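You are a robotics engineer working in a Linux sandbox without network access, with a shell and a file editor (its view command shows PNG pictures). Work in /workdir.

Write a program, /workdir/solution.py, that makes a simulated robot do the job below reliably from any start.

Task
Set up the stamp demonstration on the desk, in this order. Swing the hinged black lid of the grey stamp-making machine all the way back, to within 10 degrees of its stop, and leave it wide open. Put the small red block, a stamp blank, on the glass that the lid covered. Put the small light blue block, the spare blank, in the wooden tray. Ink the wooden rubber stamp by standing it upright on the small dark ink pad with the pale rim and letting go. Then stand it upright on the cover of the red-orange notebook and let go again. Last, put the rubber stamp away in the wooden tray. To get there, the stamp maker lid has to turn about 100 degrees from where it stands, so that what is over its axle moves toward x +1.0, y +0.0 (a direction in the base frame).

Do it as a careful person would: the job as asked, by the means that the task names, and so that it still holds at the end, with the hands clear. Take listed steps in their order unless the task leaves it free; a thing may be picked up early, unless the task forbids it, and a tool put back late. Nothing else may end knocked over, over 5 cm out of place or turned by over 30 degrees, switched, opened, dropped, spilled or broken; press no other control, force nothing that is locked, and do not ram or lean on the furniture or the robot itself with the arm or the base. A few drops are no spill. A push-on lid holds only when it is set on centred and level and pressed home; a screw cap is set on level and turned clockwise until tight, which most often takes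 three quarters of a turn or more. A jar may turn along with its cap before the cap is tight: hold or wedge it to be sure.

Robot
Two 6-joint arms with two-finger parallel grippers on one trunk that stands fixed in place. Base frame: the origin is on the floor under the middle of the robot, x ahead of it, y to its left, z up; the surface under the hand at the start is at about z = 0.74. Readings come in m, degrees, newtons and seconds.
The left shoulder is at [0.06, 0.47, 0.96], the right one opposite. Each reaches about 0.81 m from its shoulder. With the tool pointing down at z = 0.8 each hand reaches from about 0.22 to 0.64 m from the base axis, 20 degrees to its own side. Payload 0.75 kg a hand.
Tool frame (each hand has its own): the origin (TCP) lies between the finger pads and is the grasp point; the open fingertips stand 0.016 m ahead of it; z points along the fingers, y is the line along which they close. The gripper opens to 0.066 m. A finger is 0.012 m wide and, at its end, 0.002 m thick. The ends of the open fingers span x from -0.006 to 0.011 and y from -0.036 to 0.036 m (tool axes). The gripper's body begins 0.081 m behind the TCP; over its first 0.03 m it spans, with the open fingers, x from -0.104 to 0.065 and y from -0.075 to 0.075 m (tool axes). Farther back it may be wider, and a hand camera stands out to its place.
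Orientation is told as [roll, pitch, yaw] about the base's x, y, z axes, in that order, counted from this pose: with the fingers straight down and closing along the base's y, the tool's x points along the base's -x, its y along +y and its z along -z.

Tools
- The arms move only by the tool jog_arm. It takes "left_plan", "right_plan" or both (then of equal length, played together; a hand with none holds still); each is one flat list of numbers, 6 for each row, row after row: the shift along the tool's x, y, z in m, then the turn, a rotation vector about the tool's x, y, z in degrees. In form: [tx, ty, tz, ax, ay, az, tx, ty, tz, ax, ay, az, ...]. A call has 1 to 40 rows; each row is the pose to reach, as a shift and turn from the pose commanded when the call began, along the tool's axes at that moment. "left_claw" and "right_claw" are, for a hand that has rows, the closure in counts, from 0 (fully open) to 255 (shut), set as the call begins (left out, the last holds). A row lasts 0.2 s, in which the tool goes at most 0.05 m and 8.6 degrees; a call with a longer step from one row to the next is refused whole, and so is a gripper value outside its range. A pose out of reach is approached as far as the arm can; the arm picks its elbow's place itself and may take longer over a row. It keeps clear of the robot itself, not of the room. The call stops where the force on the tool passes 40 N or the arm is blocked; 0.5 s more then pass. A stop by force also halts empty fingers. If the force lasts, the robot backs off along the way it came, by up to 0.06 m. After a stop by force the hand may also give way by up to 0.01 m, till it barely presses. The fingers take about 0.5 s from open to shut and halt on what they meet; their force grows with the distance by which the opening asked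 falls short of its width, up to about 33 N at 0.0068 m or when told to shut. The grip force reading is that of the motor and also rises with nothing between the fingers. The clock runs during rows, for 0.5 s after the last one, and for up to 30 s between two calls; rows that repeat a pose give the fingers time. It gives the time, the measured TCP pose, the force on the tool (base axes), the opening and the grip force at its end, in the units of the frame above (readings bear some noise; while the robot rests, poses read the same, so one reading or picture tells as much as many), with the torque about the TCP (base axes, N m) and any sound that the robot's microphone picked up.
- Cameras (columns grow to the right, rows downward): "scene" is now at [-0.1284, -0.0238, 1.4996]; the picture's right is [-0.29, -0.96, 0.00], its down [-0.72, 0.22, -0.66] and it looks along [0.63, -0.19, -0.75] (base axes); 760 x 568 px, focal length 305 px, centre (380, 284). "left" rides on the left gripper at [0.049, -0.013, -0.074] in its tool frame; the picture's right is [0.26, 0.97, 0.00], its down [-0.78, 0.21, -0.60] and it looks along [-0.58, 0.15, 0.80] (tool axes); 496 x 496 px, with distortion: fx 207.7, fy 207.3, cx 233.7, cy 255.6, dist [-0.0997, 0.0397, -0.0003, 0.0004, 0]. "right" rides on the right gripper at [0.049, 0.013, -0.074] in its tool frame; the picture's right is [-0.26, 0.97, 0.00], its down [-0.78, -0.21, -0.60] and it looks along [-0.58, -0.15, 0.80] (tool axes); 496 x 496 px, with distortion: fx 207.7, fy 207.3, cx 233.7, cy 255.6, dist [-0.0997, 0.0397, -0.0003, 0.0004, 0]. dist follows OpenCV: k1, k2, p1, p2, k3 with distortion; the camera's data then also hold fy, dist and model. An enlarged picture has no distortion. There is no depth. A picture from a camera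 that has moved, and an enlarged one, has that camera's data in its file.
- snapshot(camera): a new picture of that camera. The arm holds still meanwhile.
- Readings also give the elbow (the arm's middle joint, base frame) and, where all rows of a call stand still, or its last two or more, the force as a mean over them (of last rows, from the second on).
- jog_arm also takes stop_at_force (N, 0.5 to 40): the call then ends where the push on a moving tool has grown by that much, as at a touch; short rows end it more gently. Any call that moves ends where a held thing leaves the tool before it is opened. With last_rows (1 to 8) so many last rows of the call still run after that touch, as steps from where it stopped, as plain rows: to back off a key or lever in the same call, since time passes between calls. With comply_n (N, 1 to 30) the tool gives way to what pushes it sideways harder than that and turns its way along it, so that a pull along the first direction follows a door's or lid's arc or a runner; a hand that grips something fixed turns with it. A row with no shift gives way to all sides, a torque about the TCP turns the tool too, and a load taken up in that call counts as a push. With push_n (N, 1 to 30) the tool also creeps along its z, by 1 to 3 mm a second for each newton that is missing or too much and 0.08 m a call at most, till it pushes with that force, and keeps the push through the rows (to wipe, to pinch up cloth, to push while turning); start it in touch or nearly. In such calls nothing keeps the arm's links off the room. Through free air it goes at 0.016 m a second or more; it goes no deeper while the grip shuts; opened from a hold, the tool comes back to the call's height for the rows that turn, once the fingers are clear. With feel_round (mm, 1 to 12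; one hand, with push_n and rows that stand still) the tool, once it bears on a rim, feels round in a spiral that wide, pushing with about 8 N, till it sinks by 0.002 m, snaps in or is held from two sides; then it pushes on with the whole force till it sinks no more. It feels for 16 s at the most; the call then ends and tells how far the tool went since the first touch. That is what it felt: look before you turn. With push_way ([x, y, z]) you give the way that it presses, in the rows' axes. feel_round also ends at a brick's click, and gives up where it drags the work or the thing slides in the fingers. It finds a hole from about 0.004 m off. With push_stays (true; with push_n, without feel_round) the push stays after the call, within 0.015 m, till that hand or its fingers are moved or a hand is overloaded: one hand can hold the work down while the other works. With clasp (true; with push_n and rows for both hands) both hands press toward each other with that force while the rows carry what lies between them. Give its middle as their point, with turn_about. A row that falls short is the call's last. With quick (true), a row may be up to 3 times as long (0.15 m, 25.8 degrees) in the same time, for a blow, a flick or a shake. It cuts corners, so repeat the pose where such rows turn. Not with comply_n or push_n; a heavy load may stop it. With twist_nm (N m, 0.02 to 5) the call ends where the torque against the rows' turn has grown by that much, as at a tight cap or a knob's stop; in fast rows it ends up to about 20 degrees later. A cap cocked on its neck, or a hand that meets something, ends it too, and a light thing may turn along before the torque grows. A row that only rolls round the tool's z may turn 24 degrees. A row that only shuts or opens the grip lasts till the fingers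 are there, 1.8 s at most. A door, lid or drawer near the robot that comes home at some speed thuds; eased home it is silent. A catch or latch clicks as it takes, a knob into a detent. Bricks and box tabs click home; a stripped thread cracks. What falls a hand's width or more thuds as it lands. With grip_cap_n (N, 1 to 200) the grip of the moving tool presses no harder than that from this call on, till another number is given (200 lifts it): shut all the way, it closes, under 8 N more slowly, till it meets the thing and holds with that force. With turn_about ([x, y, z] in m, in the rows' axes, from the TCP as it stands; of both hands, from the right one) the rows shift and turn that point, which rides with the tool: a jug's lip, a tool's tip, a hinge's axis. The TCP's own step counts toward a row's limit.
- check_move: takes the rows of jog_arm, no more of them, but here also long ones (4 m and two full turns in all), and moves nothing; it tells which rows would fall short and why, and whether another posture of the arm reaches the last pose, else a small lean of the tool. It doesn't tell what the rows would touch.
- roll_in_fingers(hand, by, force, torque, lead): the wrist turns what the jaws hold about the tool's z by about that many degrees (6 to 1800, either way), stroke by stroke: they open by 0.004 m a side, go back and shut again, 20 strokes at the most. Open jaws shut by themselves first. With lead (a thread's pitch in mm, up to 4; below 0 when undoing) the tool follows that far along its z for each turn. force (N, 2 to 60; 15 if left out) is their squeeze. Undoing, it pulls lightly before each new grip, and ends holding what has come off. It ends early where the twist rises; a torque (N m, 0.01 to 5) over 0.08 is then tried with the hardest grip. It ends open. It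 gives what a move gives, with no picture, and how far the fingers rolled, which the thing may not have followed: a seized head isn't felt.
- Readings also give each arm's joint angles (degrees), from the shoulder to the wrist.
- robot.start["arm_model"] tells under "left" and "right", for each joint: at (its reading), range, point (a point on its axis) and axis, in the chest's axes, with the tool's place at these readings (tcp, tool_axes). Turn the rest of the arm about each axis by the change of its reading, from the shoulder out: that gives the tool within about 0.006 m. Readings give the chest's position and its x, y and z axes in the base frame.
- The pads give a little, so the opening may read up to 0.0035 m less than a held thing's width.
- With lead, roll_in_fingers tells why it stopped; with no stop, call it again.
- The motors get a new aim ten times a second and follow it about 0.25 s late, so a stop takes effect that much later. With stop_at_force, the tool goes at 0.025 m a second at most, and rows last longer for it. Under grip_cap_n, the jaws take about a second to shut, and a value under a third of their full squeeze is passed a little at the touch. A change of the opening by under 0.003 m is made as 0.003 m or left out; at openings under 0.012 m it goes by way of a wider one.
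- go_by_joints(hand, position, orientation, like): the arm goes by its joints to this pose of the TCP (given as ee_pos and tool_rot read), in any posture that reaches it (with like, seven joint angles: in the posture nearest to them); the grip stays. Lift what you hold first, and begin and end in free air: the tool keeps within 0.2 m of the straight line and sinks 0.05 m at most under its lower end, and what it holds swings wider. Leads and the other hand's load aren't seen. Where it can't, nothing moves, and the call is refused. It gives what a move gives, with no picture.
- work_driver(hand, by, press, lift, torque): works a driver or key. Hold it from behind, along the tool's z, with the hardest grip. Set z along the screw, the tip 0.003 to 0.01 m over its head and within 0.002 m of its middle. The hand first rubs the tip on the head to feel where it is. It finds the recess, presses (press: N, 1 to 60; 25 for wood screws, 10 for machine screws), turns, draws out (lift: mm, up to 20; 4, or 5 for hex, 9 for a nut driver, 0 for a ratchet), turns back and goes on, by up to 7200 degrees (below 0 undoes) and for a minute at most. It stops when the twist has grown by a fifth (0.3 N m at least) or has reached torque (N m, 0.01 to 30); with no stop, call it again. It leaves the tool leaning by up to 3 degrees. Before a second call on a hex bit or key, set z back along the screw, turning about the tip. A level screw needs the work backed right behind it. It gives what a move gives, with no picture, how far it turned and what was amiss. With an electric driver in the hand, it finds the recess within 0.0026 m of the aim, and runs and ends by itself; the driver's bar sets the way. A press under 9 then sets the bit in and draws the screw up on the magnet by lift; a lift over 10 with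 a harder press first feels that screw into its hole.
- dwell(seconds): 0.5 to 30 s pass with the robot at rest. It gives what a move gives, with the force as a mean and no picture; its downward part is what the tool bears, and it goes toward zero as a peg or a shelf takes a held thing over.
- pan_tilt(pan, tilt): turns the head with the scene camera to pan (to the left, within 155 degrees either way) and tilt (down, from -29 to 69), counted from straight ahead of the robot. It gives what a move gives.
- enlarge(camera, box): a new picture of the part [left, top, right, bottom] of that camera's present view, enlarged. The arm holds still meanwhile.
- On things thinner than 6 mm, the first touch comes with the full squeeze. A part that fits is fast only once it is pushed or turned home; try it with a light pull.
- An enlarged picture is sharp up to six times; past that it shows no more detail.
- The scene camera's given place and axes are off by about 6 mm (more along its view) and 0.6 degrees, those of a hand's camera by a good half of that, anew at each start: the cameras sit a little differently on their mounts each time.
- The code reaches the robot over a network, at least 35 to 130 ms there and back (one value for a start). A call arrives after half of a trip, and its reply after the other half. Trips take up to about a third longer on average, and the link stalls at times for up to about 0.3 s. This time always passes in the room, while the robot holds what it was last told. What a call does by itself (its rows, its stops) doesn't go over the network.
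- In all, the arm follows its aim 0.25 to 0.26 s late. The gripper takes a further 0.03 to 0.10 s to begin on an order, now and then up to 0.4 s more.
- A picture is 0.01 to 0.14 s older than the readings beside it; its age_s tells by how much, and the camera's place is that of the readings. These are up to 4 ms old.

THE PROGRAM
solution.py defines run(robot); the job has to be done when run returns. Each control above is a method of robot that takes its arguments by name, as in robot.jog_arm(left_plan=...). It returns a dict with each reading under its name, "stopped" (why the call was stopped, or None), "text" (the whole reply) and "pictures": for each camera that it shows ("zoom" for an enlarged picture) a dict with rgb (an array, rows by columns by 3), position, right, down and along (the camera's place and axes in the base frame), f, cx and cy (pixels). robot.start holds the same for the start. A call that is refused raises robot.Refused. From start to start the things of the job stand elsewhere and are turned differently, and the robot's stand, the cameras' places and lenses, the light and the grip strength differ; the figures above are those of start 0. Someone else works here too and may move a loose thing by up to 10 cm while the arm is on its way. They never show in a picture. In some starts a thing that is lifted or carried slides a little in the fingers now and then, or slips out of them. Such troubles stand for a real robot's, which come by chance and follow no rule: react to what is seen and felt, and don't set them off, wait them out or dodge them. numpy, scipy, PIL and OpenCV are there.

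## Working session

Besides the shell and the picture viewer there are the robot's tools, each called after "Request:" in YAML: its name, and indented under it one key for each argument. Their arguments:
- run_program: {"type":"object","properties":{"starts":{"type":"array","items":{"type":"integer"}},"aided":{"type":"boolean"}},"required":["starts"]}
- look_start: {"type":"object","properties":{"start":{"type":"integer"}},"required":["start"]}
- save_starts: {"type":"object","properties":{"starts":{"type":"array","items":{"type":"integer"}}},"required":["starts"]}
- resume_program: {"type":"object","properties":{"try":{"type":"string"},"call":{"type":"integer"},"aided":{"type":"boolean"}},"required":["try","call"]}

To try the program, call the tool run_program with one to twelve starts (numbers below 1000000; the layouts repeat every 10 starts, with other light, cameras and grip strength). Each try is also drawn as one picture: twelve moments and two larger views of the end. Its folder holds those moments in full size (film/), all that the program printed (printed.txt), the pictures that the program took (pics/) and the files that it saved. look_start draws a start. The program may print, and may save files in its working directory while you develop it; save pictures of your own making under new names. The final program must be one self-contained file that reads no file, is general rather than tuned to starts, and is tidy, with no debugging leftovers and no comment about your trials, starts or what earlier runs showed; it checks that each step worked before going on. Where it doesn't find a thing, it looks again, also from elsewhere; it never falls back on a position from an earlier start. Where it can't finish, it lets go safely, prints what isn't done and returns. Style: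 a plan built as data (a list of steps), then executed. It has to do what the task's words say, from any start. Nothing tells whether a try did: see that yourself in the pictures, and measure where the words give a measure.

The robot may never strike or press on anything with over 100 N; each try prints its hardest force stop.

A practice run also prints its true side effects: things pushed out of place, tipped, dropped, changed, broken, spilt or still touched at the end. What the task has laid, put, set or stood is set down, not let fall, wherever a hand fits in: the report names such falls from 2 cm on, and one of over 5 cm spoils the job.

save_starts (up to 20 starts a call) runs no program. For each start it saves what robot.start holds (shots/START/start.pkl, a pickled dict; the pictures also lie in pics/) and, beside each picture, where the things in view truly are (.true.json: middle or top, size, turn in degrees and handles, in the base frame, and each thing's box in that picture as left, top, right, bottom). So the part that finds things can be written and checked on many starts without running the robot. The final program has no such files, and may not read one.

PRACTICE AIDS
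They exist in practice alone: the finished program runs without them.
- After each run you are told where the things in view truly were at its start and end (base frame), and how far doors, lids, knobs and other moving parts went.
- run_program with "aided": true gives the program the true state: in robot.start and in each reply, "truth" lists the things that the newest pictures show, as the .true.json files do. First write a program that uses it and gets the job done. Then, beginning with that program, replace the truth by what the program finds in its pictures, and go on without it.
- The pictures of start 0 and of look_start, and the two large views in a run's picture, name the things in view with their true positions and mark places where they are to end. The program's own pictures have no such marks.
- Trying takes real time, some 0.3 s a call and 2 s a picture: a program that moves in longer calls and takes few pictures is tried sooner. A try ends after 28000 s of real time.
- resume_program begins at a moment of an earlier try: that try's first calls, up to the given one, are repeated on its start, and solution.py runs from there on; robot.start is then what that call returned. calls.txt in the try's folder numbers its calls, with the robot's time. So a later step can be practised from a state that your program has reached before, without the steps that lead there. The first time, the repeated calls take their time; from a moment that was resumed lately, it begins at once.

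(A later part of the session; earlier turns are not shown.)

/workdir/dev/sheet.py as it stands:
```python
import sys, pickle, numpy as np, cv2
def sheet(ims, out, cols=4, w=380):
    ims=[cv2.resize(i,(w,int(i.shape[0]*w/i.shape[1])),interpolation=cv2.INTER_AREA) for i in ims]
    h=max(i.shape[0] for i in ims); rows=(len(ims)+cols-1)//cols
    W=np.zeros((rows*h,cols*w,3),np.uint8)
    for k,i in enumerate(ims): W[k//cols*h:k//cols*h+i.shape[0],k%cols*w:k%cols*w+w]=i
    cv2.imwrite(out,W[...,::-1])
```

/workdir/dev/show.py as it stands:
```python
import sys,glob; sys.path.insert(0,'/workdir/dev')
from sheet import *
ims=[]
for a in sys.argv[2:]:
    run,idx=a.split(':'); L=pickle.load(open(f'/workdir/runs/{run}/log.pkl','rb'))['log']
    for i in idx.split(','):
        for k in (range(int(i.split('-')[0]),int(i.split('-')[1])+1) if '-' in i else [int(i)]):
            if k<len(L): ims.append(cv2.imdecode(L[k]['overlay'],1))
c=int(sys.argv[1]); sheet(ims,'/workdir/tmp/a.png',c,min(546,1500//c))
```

Request:
run_program:
  starts: [300,302,303,304,307,308]
  aided: true

```text
start 300: the program ran to its end; ended at 249 s after 169 calls; force stops 0; side effects: stamp tipped; stamp was dropped, not set down; picture: runs/012_start300/film.png
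truly, at the start (base frame, m): stamp maker lid middle [0.571, -0.13, 0.872], turned to -0.0 degrees (shut 0.0, open 100.0); self-inking stamp blank middle [0.465, -0.306, 0.759], turned 7.0 degrees; self-inking stamp blank middle [0.641, -0.313, 0.759], turned 49.0 degrees; finished work tray middle [0.531, 0.137, 0.752], turned -152.0 degrees; rubber stamp middle [0.375, -0.398, 0.777], turned -167.0 degrees; ink pad middle [0.31, -0.011, 0.747], turned 114.0 degrees; pocket notebook middle [0.276, -0.224, 0.744], turned -179.0 degrees; flash key of the stamp maker middle [0.48, -0.218, 0.835], slid to -0.0 (shut 0.0, open 0.004); order clipboard middle [0.39, 0.39, 0.744], turned -90.0 degrees
truly, at the end (base frame, m): stamp maker lid middle [0.659, -0.13, 0.983], turned to 98.3 degrees (shut 0.0, open 100.0); self-inking stamp blank middle [0.581, -0.126, 0.851], turned 0.0 degrees; stamp maker glass top [0.58, -0.13, 0.832], turned -90.0 degrees; self-inking stamp blank middle [0.499, 0.116, 0.764], turned 118.0 degrees; finished work tray middle [0.531, 0.137, 0.752], turned -152.0 degrees; rubber stamp middle [0.239, -0.138, 0.759], turned -84.0 degrees; ink pad middle [0.31, -0.011, 0.747], turned 114.0 degrees; pocket notebook middle [0.276, -0.224, 0.744], turned -179.0 degrees; flash key of the stamp maker middle [0.48, -0.218, 0.835], slid to -0.0 (shut 0.0, open 0.004); stamp maker middle [0.57, -0.13, 0.815], turned -90.0 degrees; stamp maker power switch middle [0.59, -0.038, 0.85], turned to -25.0 degrees (shut -25.0, open 25.0); order clipboard middle [0.39, 0.39, 0.744], turned -90.0 degrees; invitation sample album middle [0.402, 0.765, 0.762], turned -98.0 degrees
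truly, parts that move: stamp maker lid turns from 0 (shut) to 100 (open) degrees: -0 at the start, -0 to 98.3 on the way, 98.3 at the end; flash key of the stamp maker slides from 0 (shut) to 4 (open) mm: -0 at the start, -0 to 0.7 on the way, -0 at the end; stamp maker power switch turns from -25 (shut) to 25 (open) degrees: -25 at the start, -25 to -25 on the way, -25 at the end
    return _wrapreduction(a, np.minimum, 'min', axis, None, out,
                          keepdims=keepdims, initial=initial, where=where)
    return ufunc.reduce(obj, axis, dtype, out, **passkwargs)
           ~~~~~~~~~~~~^^^^^^^^^^^^^^^^^^^^^^^^^^^^^^^^^^^^^
ValueError: zero-size array to reduction operation minimum which has no identity

looks 71 real 295s
red bl h-0/-1 t1 blue b h0/-1 t1
DROP red blank [ 0.52 -0.21  0.91]
put the red blank on the glass: the red blank slipped out of the fingers
DROP blue blank [0.38 0.03 0.85]
put the blue blank in the tray: the blue blank slipped out of the fingers
put the blue blank in the tray: the blue blank has been moved
DROP rubber stamp [ 0.32 -0.14  0.83]
put the rubber stamp on the ink pad: the rubber stamp slipped out of the fingers
Traceback (most recent call last):
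ValueError: zero-size array to reduction operation minimum which has no identity

start 302: the program ran to its end; ended at 512 s after 333 calls; force stops 0; side effects: stamp blank was dropped, not set down; picture: runs/012_start302/film.png
truly, at the start (base frame, m): stamp maker lid middle [0.571, -0.08, 0.872], turned to -0.0 degrees (shut 0.0, open 100.0); self-inking stamp blank middle [0.597, -0.251, 0.759], turned 104.0 degrees; self-inking stamp blank middle [0.702, -0.328, 0.759], turned -106.0 degrees; finished work tray middle [0.521, 0.149, 0.752], turned 34.0 degrees; rubber stamp middle [0.42, -0.266, 0.777], turned 179.0 degrees; ink pad middle [0.352, 0.031, 0.747], turned -73.0 degrees; pocket notebook middle [0.265, -0.134, 0.744], turned 44.0 degrees; flash key of the stamp maker middle [0.48, -0.168, 0.835], slid to -0.0 (shut 0.0, open 0.004); order clipboard middle [0.39, 0.44, 0.744], turned -90.0 degrees
truly, at the end (base frame, m): stamp maker lid middle [0.661, -0.08, 0.983], turned to 100.0 degrees (shut 0.0, open 100.0); self-inking stamp blank middle [0.579, -0.092, 0.849], turned -10.0 degrees; stamp maker glass top [0.58, -0.08, 0.832], turned -90.0 degrees; self-inking stamp blank middle [0.554, 0.167, 0.776], turned 106.0 degrees; finished work tray middle [0.522, 0.149, 0.752], turned 33.0 degrees; rubber stamp middle [0.48, 0.122, 0.782], turned -146.0 degrees; ink pad middle [0.353, 0.033, 0.747], turned -73.0 degrees; pocket notebook middle [0.265, -0.134, 0.744], turned 43.0 degrees; order clipboard middle [0.39, 0.44, 0.744], turned -90.0 degrees; flash key of the stamp maker middle [0.48, -0.168, 0.835], slid to -0.0 (shut 0.0, open 0.004)
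truly, parts that move: stamp maker lid turns from 0 (shut) to 100 (open) degrees: -0 at the start, -0 to 100 on the way, 100 at the end; flash key of the stamp maker slides from 0 (shut) to 4 (open) mm: -0 at the start, -0 to -0 on the way, -0 at the end; stamp maker power switch turns from -25 (shut) to 25 (open) degrees: -25 at the start, -25 to -25 on the way, -25 at the end
looks 148 real 619s
red bl h-1/16 t94 blue b h0/3 t2 blue b h-3/34 t78 rubber h1/1 t0 rubber h1/2 t1 rubber h-0/0 t0
put the red blank on the glass: the red blank has been moved
DROP red blank [ 0.56 -0.2   0.97]
put the red blank on the glass: the red blank slipped out of the fingers
DROP red blank [ 0.59 -0.29  0.96]
put the red blank on the glass: the red blank slipped out of the fingers
DROP red blank [ 0.56 -0.3   0.98]
put the red blank on the glass: the red blank slipped out of the fingers
DROP blue blank [0.49 0.15 0.83]
put the blue blank in the tray: the blue blank slipped out of the fingers
put the blue blank in the tray: the blue blank has been moved
put the rubber stamp in the tray: the tray has been moved

start 303: the program ran to its end; ended at 672 s after 553 calls; force stops 0; side effects: none; picture: runs/012_start303/film.png
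truly, at the start (base frame, m): stamp maker lid middle [0.521, -0.08, 0.872], turned to -0.0 degrees (shut 0.0, open 100.0); self-inking stamp blank middle [0.46, -0.319, 0.759], turned 108.0 degrees; self-inking stamp blank middle [0.617, -0.315, 0.759], turned 8.0 degrees; finished work tray middle [0.56, 0.21, 0.752], turned 93.0 degrees; rubber stamp middle [0.387, -0.354, 0.777], turned -127.0 degrees; ink pad middle [0.219, 0.068, 0.747], turned 103.0 degrees; pocket notebook middle [0.227, -0.146, 0.744], turned -19.0 degrees; flash key of the stamp maker middle [0.43, -0.168, 0.835], slid to -0.0 (shut 0.0, open 0.004); order clipboard middle [0.34, 0.44, 0.744], turned -90.0 degrees; stamp maker power switch middle [0.54, 0.012, 0.85], turned to -25.0 degrees (shut -25.0, open 25.0)
truly, at the end (base frame, m): stamp maker lid middle [0.61, -0.08, 0.983], turned to 99.4 degrees (shut 0.0, open 100.0); self-inking stamp blank middle [0.533, -0.081, 0.851], turned 175.0 degrees; stamp maker glass top [0.53, -0.08, 0.832], turned -90.0 degrees; self-inking stamp blank middle [0.561, 0.25, 0.764], turned -176.0 degrees; finished work tray middle [0.562, 0.209, 0.752], turned 92.0 degrees; rubber stamp middle [0.336, 0.023, 0.777], turned -90.0 degrees; ink pad middle [0.219, 0.068, 0.747], turned 103.0 degrees; pocket notebook middle [0.227, -0.146, 0.744], turned -19.0 degrees; order clipboard middle [0.34, 0.44, 0.744], turned -90.0 degrees; flash key of the stamp maker middle [0.43, -0.168, 0.835], slid to -0.0 (shut 0.0, open 0.004); stamp offer sign middle [0.76, 0.402, 1.05], turned -78.0 degrees
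truly, parts that move: stamp maker lid turns from 0 (shut) to 100 (open) degrees: -0 at the start, -0 to 99.4 on the way, 99.4 at the end; flash key of the stamp maker slides from 0 (shut) to 4 (open) mm: -0 at the start, -0 to -0 on the way, -0 at the end; stamp maker power switch turns from -25 (shut) to 25 (open) degrees: -25 at the start, -25 to -25 on the way, -25 at the end
looks 260 real 870s
red bl h-0/37 t180 blue b h0/-1 t1 blue b h1/2 t3 rubber h0/-0 t1 rubber h0/-0 t1 rubber h0/-1 t1 rubber h0/-0 t1 rubber h0/-0 t1 rubber h0/-0 t1 rubber h0/-0 t1 rubber h0/-0 t0 rubber h0/-0 t1 rubber h0/-0 t1
DROP red blank [ 0.5  -0.12  0.99]
put the red blank on the glass: the red blank slipped out of the fingers
DROP red blank [ 0.5  -0.08  0.91]
put the red blank on the glass: the red blank slipped out of the fingers
put the red blank on the glass: no clear way for the right arm
DROP red blank [ 0.46 -0.09  0.95]
put the red blank on the glass: the red blank slipped out of the fingers
DROP red blank [ 0.39 -0.11  0.9 ]
put the red blank on the glass: the red blank slipped out of the fingers
put the red blank on the glass: the red blank is not to be seen
not done: put the rubber stamp on the ink pad
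not done: put the rubber stamp on the notebook
not done: put the rubber stamp in the tray

start 304: the program ran to its end; ended at 112 s after 60 calls; force stops 0; side effects: stamp blank was dropped, not set down; self-inking stamp blank was let fall 22 cm into its place; picture: runs/012_start304/film.png
truly, at the start (base frame, m): stamp maker lid middle [0.571, -0.13, 0.872], turned to -0.0 degrees (shut 0.0, open 100.0); self-inking stamp blank middle [0.518, -0.432, 0.759], turned 162.0 degrees; self-inking stamp blank middle [0.651, -0.359, 0.759], turned 82.0 degrees; finished work tray middle [0.567, 0.144, 0.752], turned 7.0 degrees; rubber stamp middle [0.423, -0.454, 0.777], turned -162.0 degrees; ink pad middle [0.343, -0.048, 0.747], turned -136.0 degrees; pocket notebook middle [0.287, -0.187, 0.744], turned 115.0 degrees; flash key of the stamp maker middle [0.48, -0.218, 0.835], slid to -0.0 (shut 0.0, open 0.004); order clipboard middle [0.39, 0.39, 0.744], turned -90.0 degrees
truly, at the end (base frame, m): stamp maker lid middle [0.661, -0.13, 0.983], turned to 100.0 degrees (shut 0.0, open 100.0); self-inking stamp blank middle [0.534, -0.294, 0.759], turned -57.0 degrees; stamp maker glass top [0.58, -0.13, 0.832], turned -90.0 degrees; self-inking stamp blank middle [0.651, -0.359, 0.759], turned 82.0 degrees; finished work tray middle [0.567, 0.144, 0.752], turned 7.0 degrees; rubber stamp middle [0.423, -0.454, 0.777], turned -162.0 degrees; ink pad middle [0.343, -0.048, 0.747], turned -136.0 degrees; pocket notebook middle [0.287, -0.187, 0.744], turned 115.0 degrees; flash key of the stamp maker middle [0.48, -0.218, 0.835], slid to -0.0 (shut 0.0, open 0.004); stamp maker middle [0.57, -0.13, 0.815], turned -90.0 degrees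; stamp maker power switch middle [0.59, -0.038, 0.85], turned to -25.0 degrees (shut -25.0, open 25.0); order clipboard middle [0.39, 0.39, 0.744], turned -90.0 degrees
truly, parts that move: stamp maker lid turns from 0 (shut) to 100 (open) degrees: -0 at the start, -0 to 100 on the way, 100 at the end; flash key of the stamp maker slides from 0 (shut) to 4 (open) mm: -0 at the start, -0 to -0 on the way, -0 at the end; stamp maker power switch turns from -25 (shut) to 25 (open) degrees: -25 at the start, -25 to -25 on the way, -25 at the end
, in advance
    worker.pick(self.name, self.way(world, grips)[0])
    ~~~~~~~~~~~^^^^^^^^^^^^^^^^^^^^^^^^^^^^^^^^^^^^^^
  File "solution.py", line 1551, in pick
    arm.travel(backed(world.pose(name) @ grip.grasp, HOVER))
    ~~~~~~~~~~^^^^^^^^^^^^^^^^^^^^^^^^^^^^^^^^^^^^^^^^^^^^^^
  File "solution.py", line 1383, in travel
    path = route(self.side, start, end, self.gap, solids, load)
  File "solution.py", line 1191, in route
    path = np.vstack([np.linspace(a, b, int(leg / 2.5) + 2)[1:]
                                        ~~~^^^^^^^^^^^
ValueError: cannot convert float NaN to integer

looks 24 real 129s

DROP red blank [ 0.54 -0.29  0.98]
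put the red blank on the glass: the red blank slipped out of the fingers
Traceback (most recent call last):
ValueError: cannot convert float NaN to integer

start 307: the program ran to its end; ended at 687 s after 361 calls; force stops 0; side effects: stamp blank was dropped, not set down; self-inking stamp blank was let fall 11 cm into its place; picture: runs/012_start307/film.png
truly, at the start (base frame, m): stamp maker lid middle [0.571, -0.13, 0.872], turned to -0.0 degrees (shut 0.0, open 100.0); self-inking stamp blank middle [0.477, -0.441, 0.759], turned 43.0 degrees; self-inking stamp blank middle [0.487, -0.297, 0.759], turned 51.0 degrees; finished work tray middle [0.504, 0.116, 0.752], turned -19.0 degrees; rubber stamp middle [0.36, -0.369, 0.777], turned -6.0 degrees; ink pad middle [0.25, 0.142, 0.747], turned -87.0 degrees; pocket notebook middle [0.283, -0.21, 0.744], turned -90.0 degrees; flash key of the stamp maker middle [0.48, -0.218, 0.835], slid to -0.0 (shut 0.0, open 0.004); order clipboard middle [0.39, 0.39, 0.744], turned -90.0 degrees
truly, at the end (base frame, m): stamp maker lid middle [0.661, -0.13, 0.983], turned to 99.6 degrees (shut 0.0, open 100.0); self-inking stamp blank middle [0.353, -0.46, 0.759], turned -175.0 degrees; stamp maker glass top [0.58, -0.13, 0.832], turned -90.0 degrees; self-inking stamp blank middle [0.487, -0.297, 0.759], turned 51.0 degrees; finished work tray middle [0.504, 0.116, 0.752], turned -19.0 degrees; rubber stamp middle [0.36, -0.369, 0.777], turned -6.0 degrees; ink pad middle [0.25, 0.142, 0.747], turned -87.0 degrees; pocket notebook middle [0.283, -0.21, 0.744], turned -90.0 degrees; order clipboard middle [0.39, 0.39, 0.744], turned -90.0 degrees; flash key of the stamp maker middle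 [0.48, -0.218, 0.835], slid to -0.0 (shut 0.0, open 0.004); invitation sample album middle [0.402, 0.765, 0.762], turned -98.0 degrees
truly, parts that move: stamp maker lid turns from 0 (shut) to 100 (open) degrees: -0 at the start, -0 to 99.6 on the way, 99.6 at the end; flash key of the stamp maker slides from 0 (shut) to 4 (open) mm: -0 at the start, -0 to -0 on the way, -0 at the end; stamp maker power switch turns from -25 (shut) to 25 (open) degrees: -25 at the start, -25 to -25 on the way, -25 at the end
looks 193 real 745s

put the red blank on the glass: the red blank has been moved
DROP red blank [ 0.46 -0.34  0.86]
put the red blank on the glass: the red blank slipped out of the fingers
put the red blank on the glass: the red blank is not to be seen
put the red blank on the glass: the red blank is not to be seen
put the red blank on the glass: the red blank is not to be seen
put the red blank on the glass: the red blank is not to be seen
put the red blank on the glass: the red blank is not to be seen
put the red blank on the glass: the red blank is not to be seen
put the red blank on the glass: the red blank is not to be seen
put the red blank on the glass: the red blank is not to be seen
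not done: put the red blank on the glass
not done: put the blue blank in the tray
not done: put the rubber stamp on the ink pad
not done: put the rubber stamp on the notebook
not done: put the rubber stamp in the tray

start 308: the program ran to its end; ended at 235 s after 147 calls; force stops 0; side effects: stamp blank is still touched; stamp blank was dropped, not set down; picture: runs/012_start308/film.png
truly, at the start (base frame, m): stamp maker lid middle [0.571, -0.13, 0.872], turned to -0.0 degrees (shut 0.0, open 100.0); self-inking stamp blank middle [0.483, -0.287, 0.759], turned -41.0 degrees; self-inking stamp blank middle [0.622, -0.457, 0.759], turned 153.0 degrees; finished work tray middle [0.521, 0.121, 0.752], turned 176.0 degrees; rubber stamp middle [0.379, -0.344, 0.777], turned -115.0 degrees; ink pad middle [0.283, 0.08, 0.747], turned 150.0 degrees; pocket notebook middle [0.338, -0.175, 0.744], turned -84.0 degrees; flash key of the stamp maker middle [0.48, -0.218, 0.835], slid to -0.0 (shut 0.0, open 0.004); order clipboard middle [0.39, 0.39, 0.744], turned -90.0 degrees
truly, at the end (base frame, m): stamp maker lid middle [0.661, -0.13, 0.983], turned to 100.0 degrees (shut 0.0, open 100.0); self-inking stamp blank middle [0.583, -0.127, 0.851], turned 179.0 degrees; stamp maker glass top [0.58, -0.13, 0.832], turned -90.0 degrees; self-inking stamp blank middle [0.465, 0.137, 0.798], turned -111.0 degrees; finished work tray middle [0.52, 0.127, 0.752], turned 173.0 degrees; rubber stamp middle [0.379, -0.344, 0.777], turned -115.0 degrees; ink pad middle [0.283, 0.08, 0.747], turned 150.0 degrees; pocket notebook middle [0.338, -0.175, 0.744], turned -84.0 degrees; stamp maker power switch middle [0.59, -0.038, 0.85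], turned to -25.0 degrees (shut -25.0, open 25.0); order clipboard middle [0.39, 0.39, 0.744], turned -90.0 degrees; stamp maker middle [0.57, -0.13, 0.815], turned -90.0 degrees; flash key of the stamp maker middle [0.48, -0.218, 0.835], slid to -0.0 (shut 0.0, open 0.004)
truly, parts that move: stamp maker lid turns from 0 (shut) to 100 (open) degrees: -0 at the start, -0 to 100 on the way, 100 at the end; flash key of the stamp maker slides from 0 (shut) to 4 (open) mm: -0 at the start, -0 to -0 on the way, -0 at the end; stamp maker power switch turns from -25 (shut) to 25 (open) degrees: -25 at the start, -25 to -25 on the way, -25 at the end
looks 68 real 283s
red bl h-0/-2 t1 blue b h0/0 t1
n take the blue blank there
empty the hands and take them away: no room on the desk for the blue blank
empty the hands and take them away: no room on the desk for the blue blank
empty the hands and take them away: no room on the desk for the blue blank
empty the hands and take them away: no room on the desk for the blue blank
empty the hands and take them away: no room on the desk for the blue blank
empty the hands and take them away: no room on the desk for the blue blank
empty the hands and take them away: no room on the desk for the blue blank
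empty the hands and take them away: no room on the desk for the blue blank
empty the hands and take them away: no room on the desk for the blue blank
empty the hands and take them away: no room on the desk for the blue blank
not done: put the blue blank in the tray
not done: put the rubber stamp on the ink pad
not done: put the rubber stamp on the notebook
not done: put the rubber stamp in the tray
not done: empty the hands and take them away
```

```bash
cd /workdir && tail -32 runs/012_start300/log.txt | cut -c1-190 | grep -v '^   *[~^]'; echo ======; grep -n 'way\|^[a-zD]' runs/012_start303/log.txt | cut -c1-170 | sed -n 18,50p
```

```text
    try: _run(_Spy(robot))
  File "solution.py", line 1746, in run
    undone = list(itertools.dropwhile(lambda step: carry_out(step, worker), PLAN))
  File "solution.py", line 1746, in <lambda>
    undone = list(itertools.dropwhile(lambda step: carry_out(step, worker), PLAN))
  File "solution.py", line 1734, in carry_out
    step.advance(worker)
  File "solution.py", line 1675, in advance
    grips = [grips_for(world, self.name, side, world.pose(self.name)) for side in SHOULDERS]
  File "solution.py", line 1137, in grips_for
    options = np.array([costs + visit_cost(side, tools, opening, solids, floors) + 0.8 * rank
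  File "solution.py", line 1100, in visit_cost
    below = arm_gap(side, joints[0, free], opening, floors)
  File "solution.py", line 1075, in arm_gap
    return np.minimum(least_gap(solids, *hand), least_gap(solids, *spheres(elbow, FOREARM_BALLS)))
  File "solution.py", line 1068, in least_gap
    return np.min([(solid.gap_to(centres) - radii).min(-1) for solid in solids], axis=0)
    return _wrapreduction(a, np.minimum, 'min', axis, None, out,
                          keepdims=keepdims, initial=initial, where=where)
    return ufunc.reduce(obj, axis, dtype, out, **passkwargs)
ValueError: zero-size array to reduction operation minimum which has no identity

======
140:put the red blank on the glass: the red blank slipped out of the fingers
145:   way red blank direct 1.361032039938577 right relay inf [np.float64(1.6171703338522847), np.float64(0.7601837423941841)]
166:   way red blank direct 0.3467902920393499 right relay inf [0]
168:DROP red blank [ 0.39 -0.11  0.9 ]
170:put the red blank on the glass: the red blank slipped out of the fingers
212:put the red blank on the glass: the red blank is not to be seen
217:   way red blank direct 2.2434273514959604 right relay inf [np.float64(6.888269512202699), np.float64(1.0757389272748688)]
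255:   way red blank direct 0.6157789192918227 right relay inf [0]
291:done: put the red blank on the glass
296:   way blue blank direct inf None relay 0.5076147996279428 [None, np.float64(0.29693072987889885)]
318:   way blue blank direct inf None relay 0.2969229649271396 [0]
352:   way blue blank direct 1.781599800341233 left relay inf [np.float64(0.14409210829030125), np.float64(0.02784452513525998)]
379:   way blue blank direct 1.768505395281869 left relay inf [0]
408:done: put the blue blank in the tray
413:   way rubber stamp direct inf None relay 0.2889019800317811 [None, np.float64(0.11446044253473775)]
434:   way rubber stamp direct inf None relay 0.17439868138313383 [0]
465:   way rubber stamp direct inf None relay 0.06638564436547531 [np.float64(0.12777149045785444), np.float64(0.02553931581426996)]
486:   way rubber stamp direct inf None relay 0.049865874796362245 [0]
518:   way rubber stamp direct inf None relay 0.07065271998043614 [np.float64(0.12722749743015585), np.float64(0.02999194984887633)]
539:   way rubber stamp direct inf None relay 0.037894412761558555 [0]
570:   way rubber stamp direct inf None relay 0.06984899791612723 [np.float64(0.1274868992232718), np.float64(0.02802419391114059)]
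593:   way rubber stamp direct inf None relay 0.04305017149808079 [0]
625:   way rubber stamp direct inf None relay 0.07525380628623948 [np.float64(0.12825646034015148), np.float64(0.03346042054154702)]
650:   way rubber stamp direct inf None relay 0.038740494519408634 [0]
684:   way rubber stamp direct inf None relay 0.07018730502596562 [np.float64(0.12903290745079335), np.float64(0.02642452532948629)]
710:   way rubber stamp direct inf None relay 0.038281967207127905 [0]
743:   way rubber stamp direct inf None relay 0.06841437413017948 [np.float64(0.1284875192878078), np.float64(0.023837441122425224)]
769:   way rubber stamp direct inf None relay 0.04151140074230259 [0]
803:   way rubber stamp direct inf None relay 0.07429265085880991 [np.float64(0.12831935379907405), np.float64(0.02904648590280293)]
828:   way rubber stamp direct inf None relay 0.042823724288644366 [0]
862:   way rubber stamp direct inf None relay 0.07735190517883918 [np.float64(0.12841466499121645), np.float64(0.03218759289876468)]
888:   way rubber stamp direct inf None relay 0.06531492124684063 [0]
923:   way rubber stamp direct inf None relay 0.07676521267153188 [np.float64(0.1285609437827954), np.float64(0.03065596465446996)]
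```

```bash
cd /workdir && awk '/DROP blue/{p=1} p{print}' runs/012_start308/log.txt | grep -v '^         \(tray\|stam\|note\|ink\|red\|rubb\)' | cut -c1-190 | head -60
```

```text
DROP blue blank [0.46 0.12 0.85]
      l t=203.9 n=1 p=[0.461 0.111 0.875] lag=[ 1.2  1.4 -4.3] 0.7 gap=0.0 q=[-47.  59.  32.  14. 104.  52.] 
put the blue blank in the tray: the blue blank slipped out of the fingers
  [50] scene ('tray',) 0.8s tray:0.96/0.8/20 tray~:0.96/0.8/0 stam:0.97/0.4/1 red :0.99/0.8/0 ink :1.00/0.5/2/c0.95 blue*:-
  [51] scene ('blue blank',) 0.7s tray:0.93/0.8/0 stam:0.96/0.4/1 red :1.00/0.5/0 ink :0.99/1.0/0/c0.94 blue*:-
      l t=212.5 n=32 p=[0.32 0.47 1.1 ] lag=[ 3.1 -0.3 -3.4] 1.0 gap=0.0 q=[ -0. -19. 102.   0.  97.  -0.] 
  [52] scene ('blue blank',) 0.7s tray:0.96/1.0/0 stam:0.93/0.6/1 red :0.91/0.5/0 ink :0.96/1.0/0/c0.87 blue*:-
      l t=217.5 n=18 p=[0.517 0.2   0.951] lag=[-3.7  2.2 -2.9] 1.1 gap=0.0 q=[-31.  24.  80.   0.  58.  -0.] 
  [53] left ('blue blank',) 0.7s tray:0.93/0.7/5 red :0.88/0.9/0 blue*:0.88/1.0/3
         blue blank: true [0.463, 0.135, 0.764] yaw -102.0 tilt 0 foot 0.745 err [-0.  -6.4 -4.6] -2 tilt~93
   way blue blank direct 10.492183432264374 left relay inf [np.float64(7.269157005859635), None]
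      l t=220.9 n=2 p=[0.519 0.203 0.955] lag=[-3.3  1.9 -2.8] 1.0 gap=0.0545 q=[-30.  24.  79.   0.  59.   0.] 
      l t=224.8 n=17 p=[0.466 0.13  0.828] lag=[ 1.6  3.9 -1.9] 0.8 gap=0.0545 q=[-40.  55.  47.  -0.  91.  76.] 
  [54] left ('blue blank',) 0.1s note:0.77/1.0/1 tray:0.98/0.6/1 blue:0.69/1.0/5 blue~:0.83/1.0/4
         blue blank: true [0.463, 0.135, 0.764] yaw -102.0 tilt 0 foot 0.745 err [-1.6 -6.6 -2.8] 2 tilt~92
      l t=226.0 n=2 p=[0.464 0.127 0.813] lag=[-0.1  1.7 -1.1] 1.0 gap=0.0545 q=[-40.  57.  47.  -2.  90.  73.] 
  [55] left ('blue blank',) 0.1s note:0.83/1.0/1 tray:0.95/0.5/0 blue:0.83/1.0/1
         blue blank: true [0.463, 0.135, 0.764] yaw -102.0 tilt 0 foot 0.745 err [-1.5 -6.9 -2.2] 2 tilt~91
      l t=227.5 n=4 p=[0.464 0.128 0.79 ] lag=[1.6 0.4 2. ] 0.8 gap=0.0545 q=[-40.  58.  49.  -2.  87.  73.] 
  [56] left ('blue blank',) 0.1s note:0.86/1.0/1 tray:0.96/0.4/0 blue:0.60/1.0/0
         blue blank: true [0.463, 0.135, 0.764] yaw -102.0 tilt 0 foot 0.745 err [-1.7 -7.1 -2. ] 2 tilt~91
      l t=228.8 n=3 p=[0.461 0.13  0.769] lag=[2.3 2.  3.4] 0.3 gap=0.0545 q=[-40.  60.  49.  -2.  85.  73.] 
  [57] left ('blue blank',) 0.1s note:0.73/0.6/1 tray:0.93/0.4/0 blue:0.62/1.0/1
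         blue blank: true [0.463, 0.135, 0.764] yaw -102.0 tilt 0 foot 0.745 err [-1.8 -7.1 -1.8] 3 tilt~91
      l t=230.1 n=2 p=[0.461 0.13  0.769] lag=[2.2 2.  2.9] 0.4 gap=0.0329 q=[-40.  60.  49.  -2.  85.  72.] 
  [58] left ('blue blank',) 0.1s note:- tray:0.95/0.3/0 blue:0.52/0.8/11
         blue blank: true [0.465, 0.138, 0.767] yaw -111.0 tilt 12 foot 0.744 err [ -3.9 -10.1  -4.6] 12 tilt~91
      l t=232.4 n=8 p=[0.461 0.13  0.798] lag=[ -5.3   6.8 -26.4] 3.1 gap=0.0329 q=[-40.  59.  46.  -2.  91.  72.] 
  [59] left ('blue blank',) 0.1s note:0.88/0.6/0 tray:0.92/0.4/1 blue:0.45/0.7/8
         blue blank: true [0.465, 0.138, 0.796] yaw -111.0 tilt 13 foot 0.773 err [-4.1 -9.8 -5.1] 12 tilt~90
  [60] scene ('blue blank',) 0.2s tray:0.94/0.5/0 stam:0.94/0.6/1 red :0.99/1.0/0 blue:0.75/0.5/7 ink :1.00/0.6/0/c0.95
         blue blank: true [0.465, 0.138, 0.796] yaw -111.0 tilt 13 foot 0.773 err [ 1.6 -4.4  0.7] 12 tilt~93
   way blue blank direct inf None relay inf [0]
put the blue blank in the tray: no arm can take the blue blank there
  [61] scene ('tray',) 0.1s tray:0.92/0.5/0 stam:0.94/0.5/1 red :0.96/0.8/0 blue:0.72/0.6/0 ink :1.00/0.5/0/c0.95
         blue blank: true [0.465, 0.138, 0.797] yaw -111.0 tilt 13 foot 0.774 err [ 1.9 -4.4 -0.1] 12 tilt~93
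   way blue blank direct inf None relay inf [0]
put the blue blank in the tray: no arm can take the blue blank there
  [62] scene ('tray',) 0.1s tray:0.95/0.5/0 stam:0.94/0.5/1 red :0.98/0.8/0 blue:0.65/0.6/0 ink :1.00/0.5/0/c0.95
         blue blank: true [0.465, 0.137, 0.797] yaw -111.0 tilt 13 foot 0.774 err [ 2.  -3.5  0.1] 12 tilt~93
   way blue blank direct inf None relay inf [0]
put the blue blank in the tray: no arm can take the blue blank there
  [63] scene ('tray',) 0.1s tray:0.97/0.5/0 stam:0.94/0.5/1 red :1.00/0.8/0 blue:0.67/0.6/0 ink :1.00/0.5/0/c0.95
         blue blank: true [0.465, 0.137, 0.797] yaw -111.0 tilt 13 foot 0.774 err [ 2.2 -3.4  0.2] 12 tilt~92
   way blue blank direct inf None relay inf [0]
put the blue blank in the tray: no arm can take the blue blank there
  [64] scene ('tray',) 0.1s tray:0.94/0.5/0 stam:0.94/0.5/1 red :0.97/0.8/0 blue:0.68/0.5/0 ink :1.00/0.5/0/c0.95
         blue blank: true [0.465, 0.137, 0.797] yaw -111.0 tilt 13 foot 0.774 err [ 2.5 -3.4  0.2] 12 tilt~92
   way blue blank direct inf None relay inf [0]
put the blue blank in the tray: no arm can take the blue blank there
  [65] scene ('tray',) 0.1s tray:0.95/0.5/0 stam:0.94/0.5/1 red :0.98/0.8/0 blue:0.70/0.5/0 ink :1.00/0.5/0/c0.95
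         blue blank: true [0.465, 0.137, 0.798] yaw -111.0 tilt 13 foot 0.775 err [ 2.7 -3.4 -0.9] 12 tilt~92
   way blue blank direct inf None relay inf [0]
put the blue blank in the tray: no arm can take the blue blank there
  [66] scene ('tray',) 0.2s tray:0.93/0.5/0 stam:0.94/0.5/1 red :0.98/0.8/0 blue:0.67/0.5/0 ink :1.00/0.5/0/c0.95
         blue blank: true [0.465, 0.137, 0.798] yaw -111.0 tilt 13 foot 0.775 err [ 2.9 -3.5 -0.7] 12 tilt~92
   way blue blank direct inf None relay inf [0]
put the blue blank in the tray: no arm can take the blue blank there
  [67] scene ('tray',) 0.1s tray:0.93/0.5/0 stam:0.95/0.5/1 red :0.98/0.8/0 blue:0.72/0.5/0 ink :1.00/0.5/0/c0.95
         blue blank: true [0.465, 0.137, 0.798] yaw -111.0 tilt 13 foot 0.775 err [ 3.2 -3.5 -0.7] 12 tilt~92
```

```bash
cd /workdir && for r in 300 302 303 307; do echo == $r; grep -A12 '^DROP' runs/012_start$r/log.txt | grep 'DROP\|\] \(scene\|left\|right\)' | cut -c1-150; done; grep -B1 -A3 'rubber stamp' runs/012_start300/log.txt | grep 'rubber stamp:' | tail -3; grep 'ink pad: true' runs/012_start303/log.txt | tail -3;  grep 'red blank: true' runs/012_start307/log.txt | tail -3
```

```text
== 300
DROP red blank [ 0.52 -0.21  0.91]
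  [22] scene ('stamp maker',) 0.5s tray:0.97/0.5/0 stam:0.89/1.0/1 blue:1.00/0.2/1 red *:0.93/0.9/2
  [23] scene ('red blank',) 0.1s stam:0.92/1.0/1 red :0.95/0.9/1 rubb:0.97/0.8/0 blue:1.00/0.2/0
DROP blue blank [0.38 0.03 0.85]
  [44] scene ('tray',) 0.8s tray:0.93/0.9/0 stam:0.98/0.2/1 ink :0.80/0.5/0/c0.72 blue*:0.99/1.0/0
  [45] scene ('blue blank',) 0.1s note:1.00/0.4/2 tray:0.96/0.9/0 stam:0.96/0.6/1 blue:0.85/1.0/0 ink :0.92/1.0/0/c0.85
DROP rubber stamp [ 0.32 -0.14  0.83]
  [69] scene ('ink pad',) 1.1s note:0.87/0.7/1 tray:0.82/0.6/1 blue:0.60/1.0/0 ink :0.86/1.0/0/c0.83 rubb*:-
  [70] scene ('rubber stamp',) 1.1s note:0.91/1.0/0 tray:0.99/0.5/3 blue:0.64/1.0/0 ink :0.86/1.0/0/c0.83 rubb*:0.84/0.8/4
== 302
DROP red blank [ 0.56 -0.2   0.97]
  [26] scene ('stamp maker',) 0.6s tray:0.93/0.7/0 stam:0.91/1.0/1 rubb:0.89/1.0/0 blue:0.66/0.8/0 ink :0.85/0.8/1/c0.80 red *:0.87/1.0/0
  [27] scene ('red blank',) 0.1s stam:0.93/0.7/2 red :0.94/1.0/1 rubb:0.94/0.8/0 blue:0.67/1.0/0
  [28] right ('red blank',) 0.1s red :0.99/1.0/6 blue:0.85/0.4/1
  [29] right ('red blank',) 0.1s red :0.98/1.0/0 blue:0.73/0.3/0
DROP red blank [ 0.59 -0.29  0.96]
  [34] scene ('stamp maker',) 0.6s tray:0.95/0.7/0 stam:0.91/1.0/1 rubb:0.88/1.0/0 blue:0.89/0.8/0 ink :0.85/0.8/1/c0.79 red *:0.92/0.9/1
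  [35] scene ('red blank',) 0.1s stam:0.95/0.7/2 red :0.96/1.0/0 rubb:0.88/1.0/0 blue:0.73/1.0/0
  [36] right ('red blank',) 0.1s note:1.00/0.3/3 red :1.00/1.0/8 rubb:0.83/0.8/2
DROP red blank [ 0.56 -0.3   0.98]
  [42] scene ('stamp maker',) 0.6s tray:0.93/0.7/0 stam:0.91/1.0/1 rubb:0.87/1.0/1 blue:0.91/0.8/0 ink :0.85/0.8/1/c0.80 red *:0.92/0.9/0
  [43] scene ('red blank',) 0.1s note:1.00/0.3/0 stam:0.93/0.6/2 red :0.95/1.0/1 rubb:0.89/1.0/0 blue:0.75/1.0/0
  [44] right ('red blank',) 0.1s red :0.98/1.0/2 rubb:0.93/1.0/2
DROP blue blank [0.49 0.15 0.83]
  [79] scene ('tray',) 0.8s tray:0.81/0.8/0 stam:0.92/0.5/1 red :0.93/0.7/0 ink :0.89/1.0/1/c0.85 blue*:-
  [80] scene ('blue blank',) 0.8s tray:0.84/0.8/0 stam:0.93/0.5/1 red :0.92/0.8/0 ink :0.88/1.0/1/c0.84 blue*:-
  [81] scene ('blue blank',) 0.8s tray:0.85/1.0/0 stam:0.93/0.5/1 red :0.82/0.8/0 ink :0.88/1.0/1/c0.84 blue*:-
  [82] left ('blue blank',) 0.7s tray:0.92/0.8/2 stam:0.89/0.6/1 red :0.97/1.0/0 blue*:0.78/1.0/1
== 303
DROP red blank [ 0.5  -0.12  0.99]
  [22] scene ('stamp maker',) 0.5s tray:0.99/0.4/0 stam:0.88/1.0/1 blue:0.88/1.0/0 red *:0.98/1.0/0
  [23] scene ('red blank',) 0.2s note:1.00/0.4/0 tray:0.99/0.4/0 stam:0.93/1.0/1 red :0.99/1.0/1 rubb:0.99/1.0/0 blue:0.91/1.0/0
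  [24] right ('red blank',) 0.2s note:0.99/0.5/0 stam:0.95/0.9/1 red :1.00/1.0/1 rubb:0.83/0.7/1 ink :0.39/0.7/2/c0.28
DROP red blank [ 0.5  -0.08  0.91]
  [30] scene ('stamp maker',) 0.4s tray:0.96/0.4/0 stam:0.85/0.9/1 blue:0.92/1.0/0 red *:0.96/1.0/0
  [31] scene ('red blank',) 0.1s tray:1.00/0.7/0 stam:0.96/0.8/1 red :0.96/1.0/0 blue:0.97/1.0/0
  [32] scene ('stamp maker',) 0.1s tray:1.00/0.4/0 stam:0.94/0.8/1 red :0.96/1.0/0 blue:0.93/1.0/0
  [33] scene ('red blank',) 0.1s tray:1.00/0.7/0 stam:0.95/0.8/1 red :0.97/1.0/0 blue:0.98/1.0/0
DROP red blank [ 0.46 -0.09  0.95]
  [40] scene ('stamp maker',) 0.5s tray:0.99/0.4/5 stam:0.86/1.0/1 blue:0.90/1.0/0 red *:1.00/1.0/0
  [41] scene ('red blank',) 0.2s note:1.00/0.4/0 tray:1.00/0.5/0 stam:0.92/0.9/1 red :1.00/1.0/0 rubb:0.98/0.7/0 blue:0.91/1.0/0
  [42] right ('red blank',) 0.1s tray:0.82/0.8/1 stam:0.88/0.9/1 red :0.99/1.0/1 ink :0.35/0.4/1/c0.27
DROP red blank [ 0.39 -0.11  0.9 ]
  [48] scene ('stamp maker',) 0.5s tray:1.00/0.4/0 stam:0.90/0.9/1 blue:0.97/0.7/0 red *:-
  [49] scene ('red blank',) 0.6s note:1.00/0.5/0 tray:0.99/0.3/0 stam:0.92/0.9/1 rubb:0.98/1.0/0 blue:0.96/0.7/0 ink :0.80/0.4/0/c0.67 red *:-
  [50] scene ('red blank',) 0.6s note:1.00/0.5/0 tray:1.00/0.3/0 stam:0.93/1.0/1 rubb:0.98/1.0/0 blue:0.94/0.7/0 ink :0.78/0.4/0/c0.67 red *:-
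  [51] right ('red blank',) 0.5s note:1.00/0.6/0 stam:0.91/0.3/0 rubb:0.86/0.8/1 ink :0.52/0.7/1/c0.44 red *:-
  [52] right ('red blank',) 0.4s note:1.00/0.8/0 rubb:0.87/1.0/0 ink :0.56/0.7/0/c0.49 red *:-
== 307
DROP red blank [ 0.46 -0.34  0.86]
  [26] scene ('stamp maker',) 0.2s note:0.99/0.3/0 tray:0.94/0.5/0 stam:0.89/1.0/1 blue:0.76/1.0/0 red *:-
  [27] scene ('red blank',) 0.4s note:0.99/0.5/0 stam:0.97/0.7/1 rubb:0.97/1.0/0 blue:0.82/1.0/0 red *:-
  [28] scene ('red blank',) 0.5s note:1.00/0.5/0 stam:0.97/0.7/1 rubb:0.98/1.0/0 blue:0.89/1.0/0 red *:-
         rubber stamp: true [0.375, -0.398, 0.777] yaw -167.0 tilt 0 foot 0.74 err [ 4.3 -4.5 -1.8] -1 tilt~1
         rubber stamp: true [0.372, -0.399, 0.815] yaw -168.0 tilt 0 foot 0.778 err [ 4.7 -4.4 -1.4] -0 tilt~1
         rubber stamp: true [0.239, -0.138, 0.759] yaw -84.0 tilt 101 foot 0.73 err [10.8 -4.2 -7.8] 0 tilt~100
         ink pad: true [0.219, 0.068, 0.747] yaw 103.0 tilt 0 foot 0.74 err [ -9.6 -13.9  -2. ] -90 tilt~2
         ink pad: true [0.219, 0.068, 0.747] yaw 103.0 tilt 0 foot 0.74 err [ -9.6 -14.   -2.3] 90 tilt~2
         ink pad: true [0.219, 0.068, 0.747] yaw 103.0 tilt 0 foot 0.74 err [ -9.6 -13.9  -2.1] -90 tilt~2
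         red blank: true [0.403, -0.438, 0.759] yaw 32.0 tilt 0 foot 0.74 err [-11.    1.5   0.4] 0 tilt~0
         red blank: true [0.402, -0.438, 0.759] yaw 33.0 tilt 1 foot 0.74 err [-9.6  1.1  0.4] -1 tilt~1
         red blank: true [0.404, -0.437, 0.795] yaw 33.0 tilt 2 foot 0.775 err [-10.1   0.9   0.2] -0 tilt~2
```

```bash
cd /workdir && grep -n 'ink \*:0\|ink ~' runs/012_start303/log.txt | head -5 | cut -c1-200;  grep 'ink :' runs/012_start303/log.txt | sed 's/.*\(\[[0-9]*\] [a-z]*\).*\(ink :[^ ]*\).*/\1 \2/' | head -40 | tr '\n' ';'; python3 dev/show.py 3 012_start303:3,6,49,51 012_start307:28 012_start300:70
```

```text
4:  [2] scene () 1.1s stam:0.86/1.0/0 red :0.95/1.0/0 rubb:0.98/1.0/1 blue:0.98/0.3/0 note*:0.99/0.5/1 ink *:0.84/0.4/0/c0.70
[3] scene ink :0.78/0.4/0/c0.65;[5] left ink :0.40/0.7/2/c0.34;[6] right ink :0.46/0.7/2/c0.43;[24] right ink :0.39/0.7/2/c0.28;[25] right ink :0.48/0.7/2/c0.30;[26] right ink :0.44/0.7/2/c0.31;[27] right ink :0.47/0.7/2/c0.35;[28] right ink :0.53/0.3/1/c0.27;[29] right ink :0.27/0.3/1/c0.17;[42] right ink :0.35/0.4/1/c0.27;[43] right ink :0.38/0.4/1/c0.30;[44] right ink :0.50/0.5/1/c0.37;[47] right ink :0.48/0.5/1/c0.35;[49] scene ink :0.80/0.4/0/c0.67;[50] scene ink :0.78/0.4/0/c0.67;[51] right ink :0.52/0.7/1/c0.44;[52] right ink :0.56/0.7/0/c0.49;[54] scene ink :0.83/0.4/0/c0.67;[55] scene ink :0.76/0.4/0/c0.65;[59] left ink :0.37/0.7/1/c0.32;[60] right ink :0.49/0.7/0/c0.44;[65] left ink :0.55/0.7/19/c0.47;[66] left ink :0.52/0.7/0/c0.45;[67] right ink :0.55/0.7/0/c0.51;[69] scene ink :0.74/0.4/0/c0.66;[70] right ink :0.69/0.5/3/c0.46;[71] scene ink :0.72/0.4/0/c0.65;[72] right ink :1.00/0.2/0/c0.71;[73] scene ink :0.76/0.4/0/c0.65;[75] scene ink :0.76/0.4/0/c0.65;[77] scene ink :0.74/0.4/0/c0.66;[79] right ink :0.79/0.3/0/c0.57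;[80] scene ink :0.77/0.4/0/c0.65;[81] right ink :0.31/0.7/0/c0.28;[83] right ink :0.40/0.5/1/c0.36;[89] right ink :0.32/0.7/0/c0.26;[100] right ink :0.47/0.8/2/c0.35;[101] right ink :0.58/0.6/1/c0.44;[102] right ink :0.61/0.5/1/c0.46;[103] right ink :0.59/0.5/1/c0.42;
```

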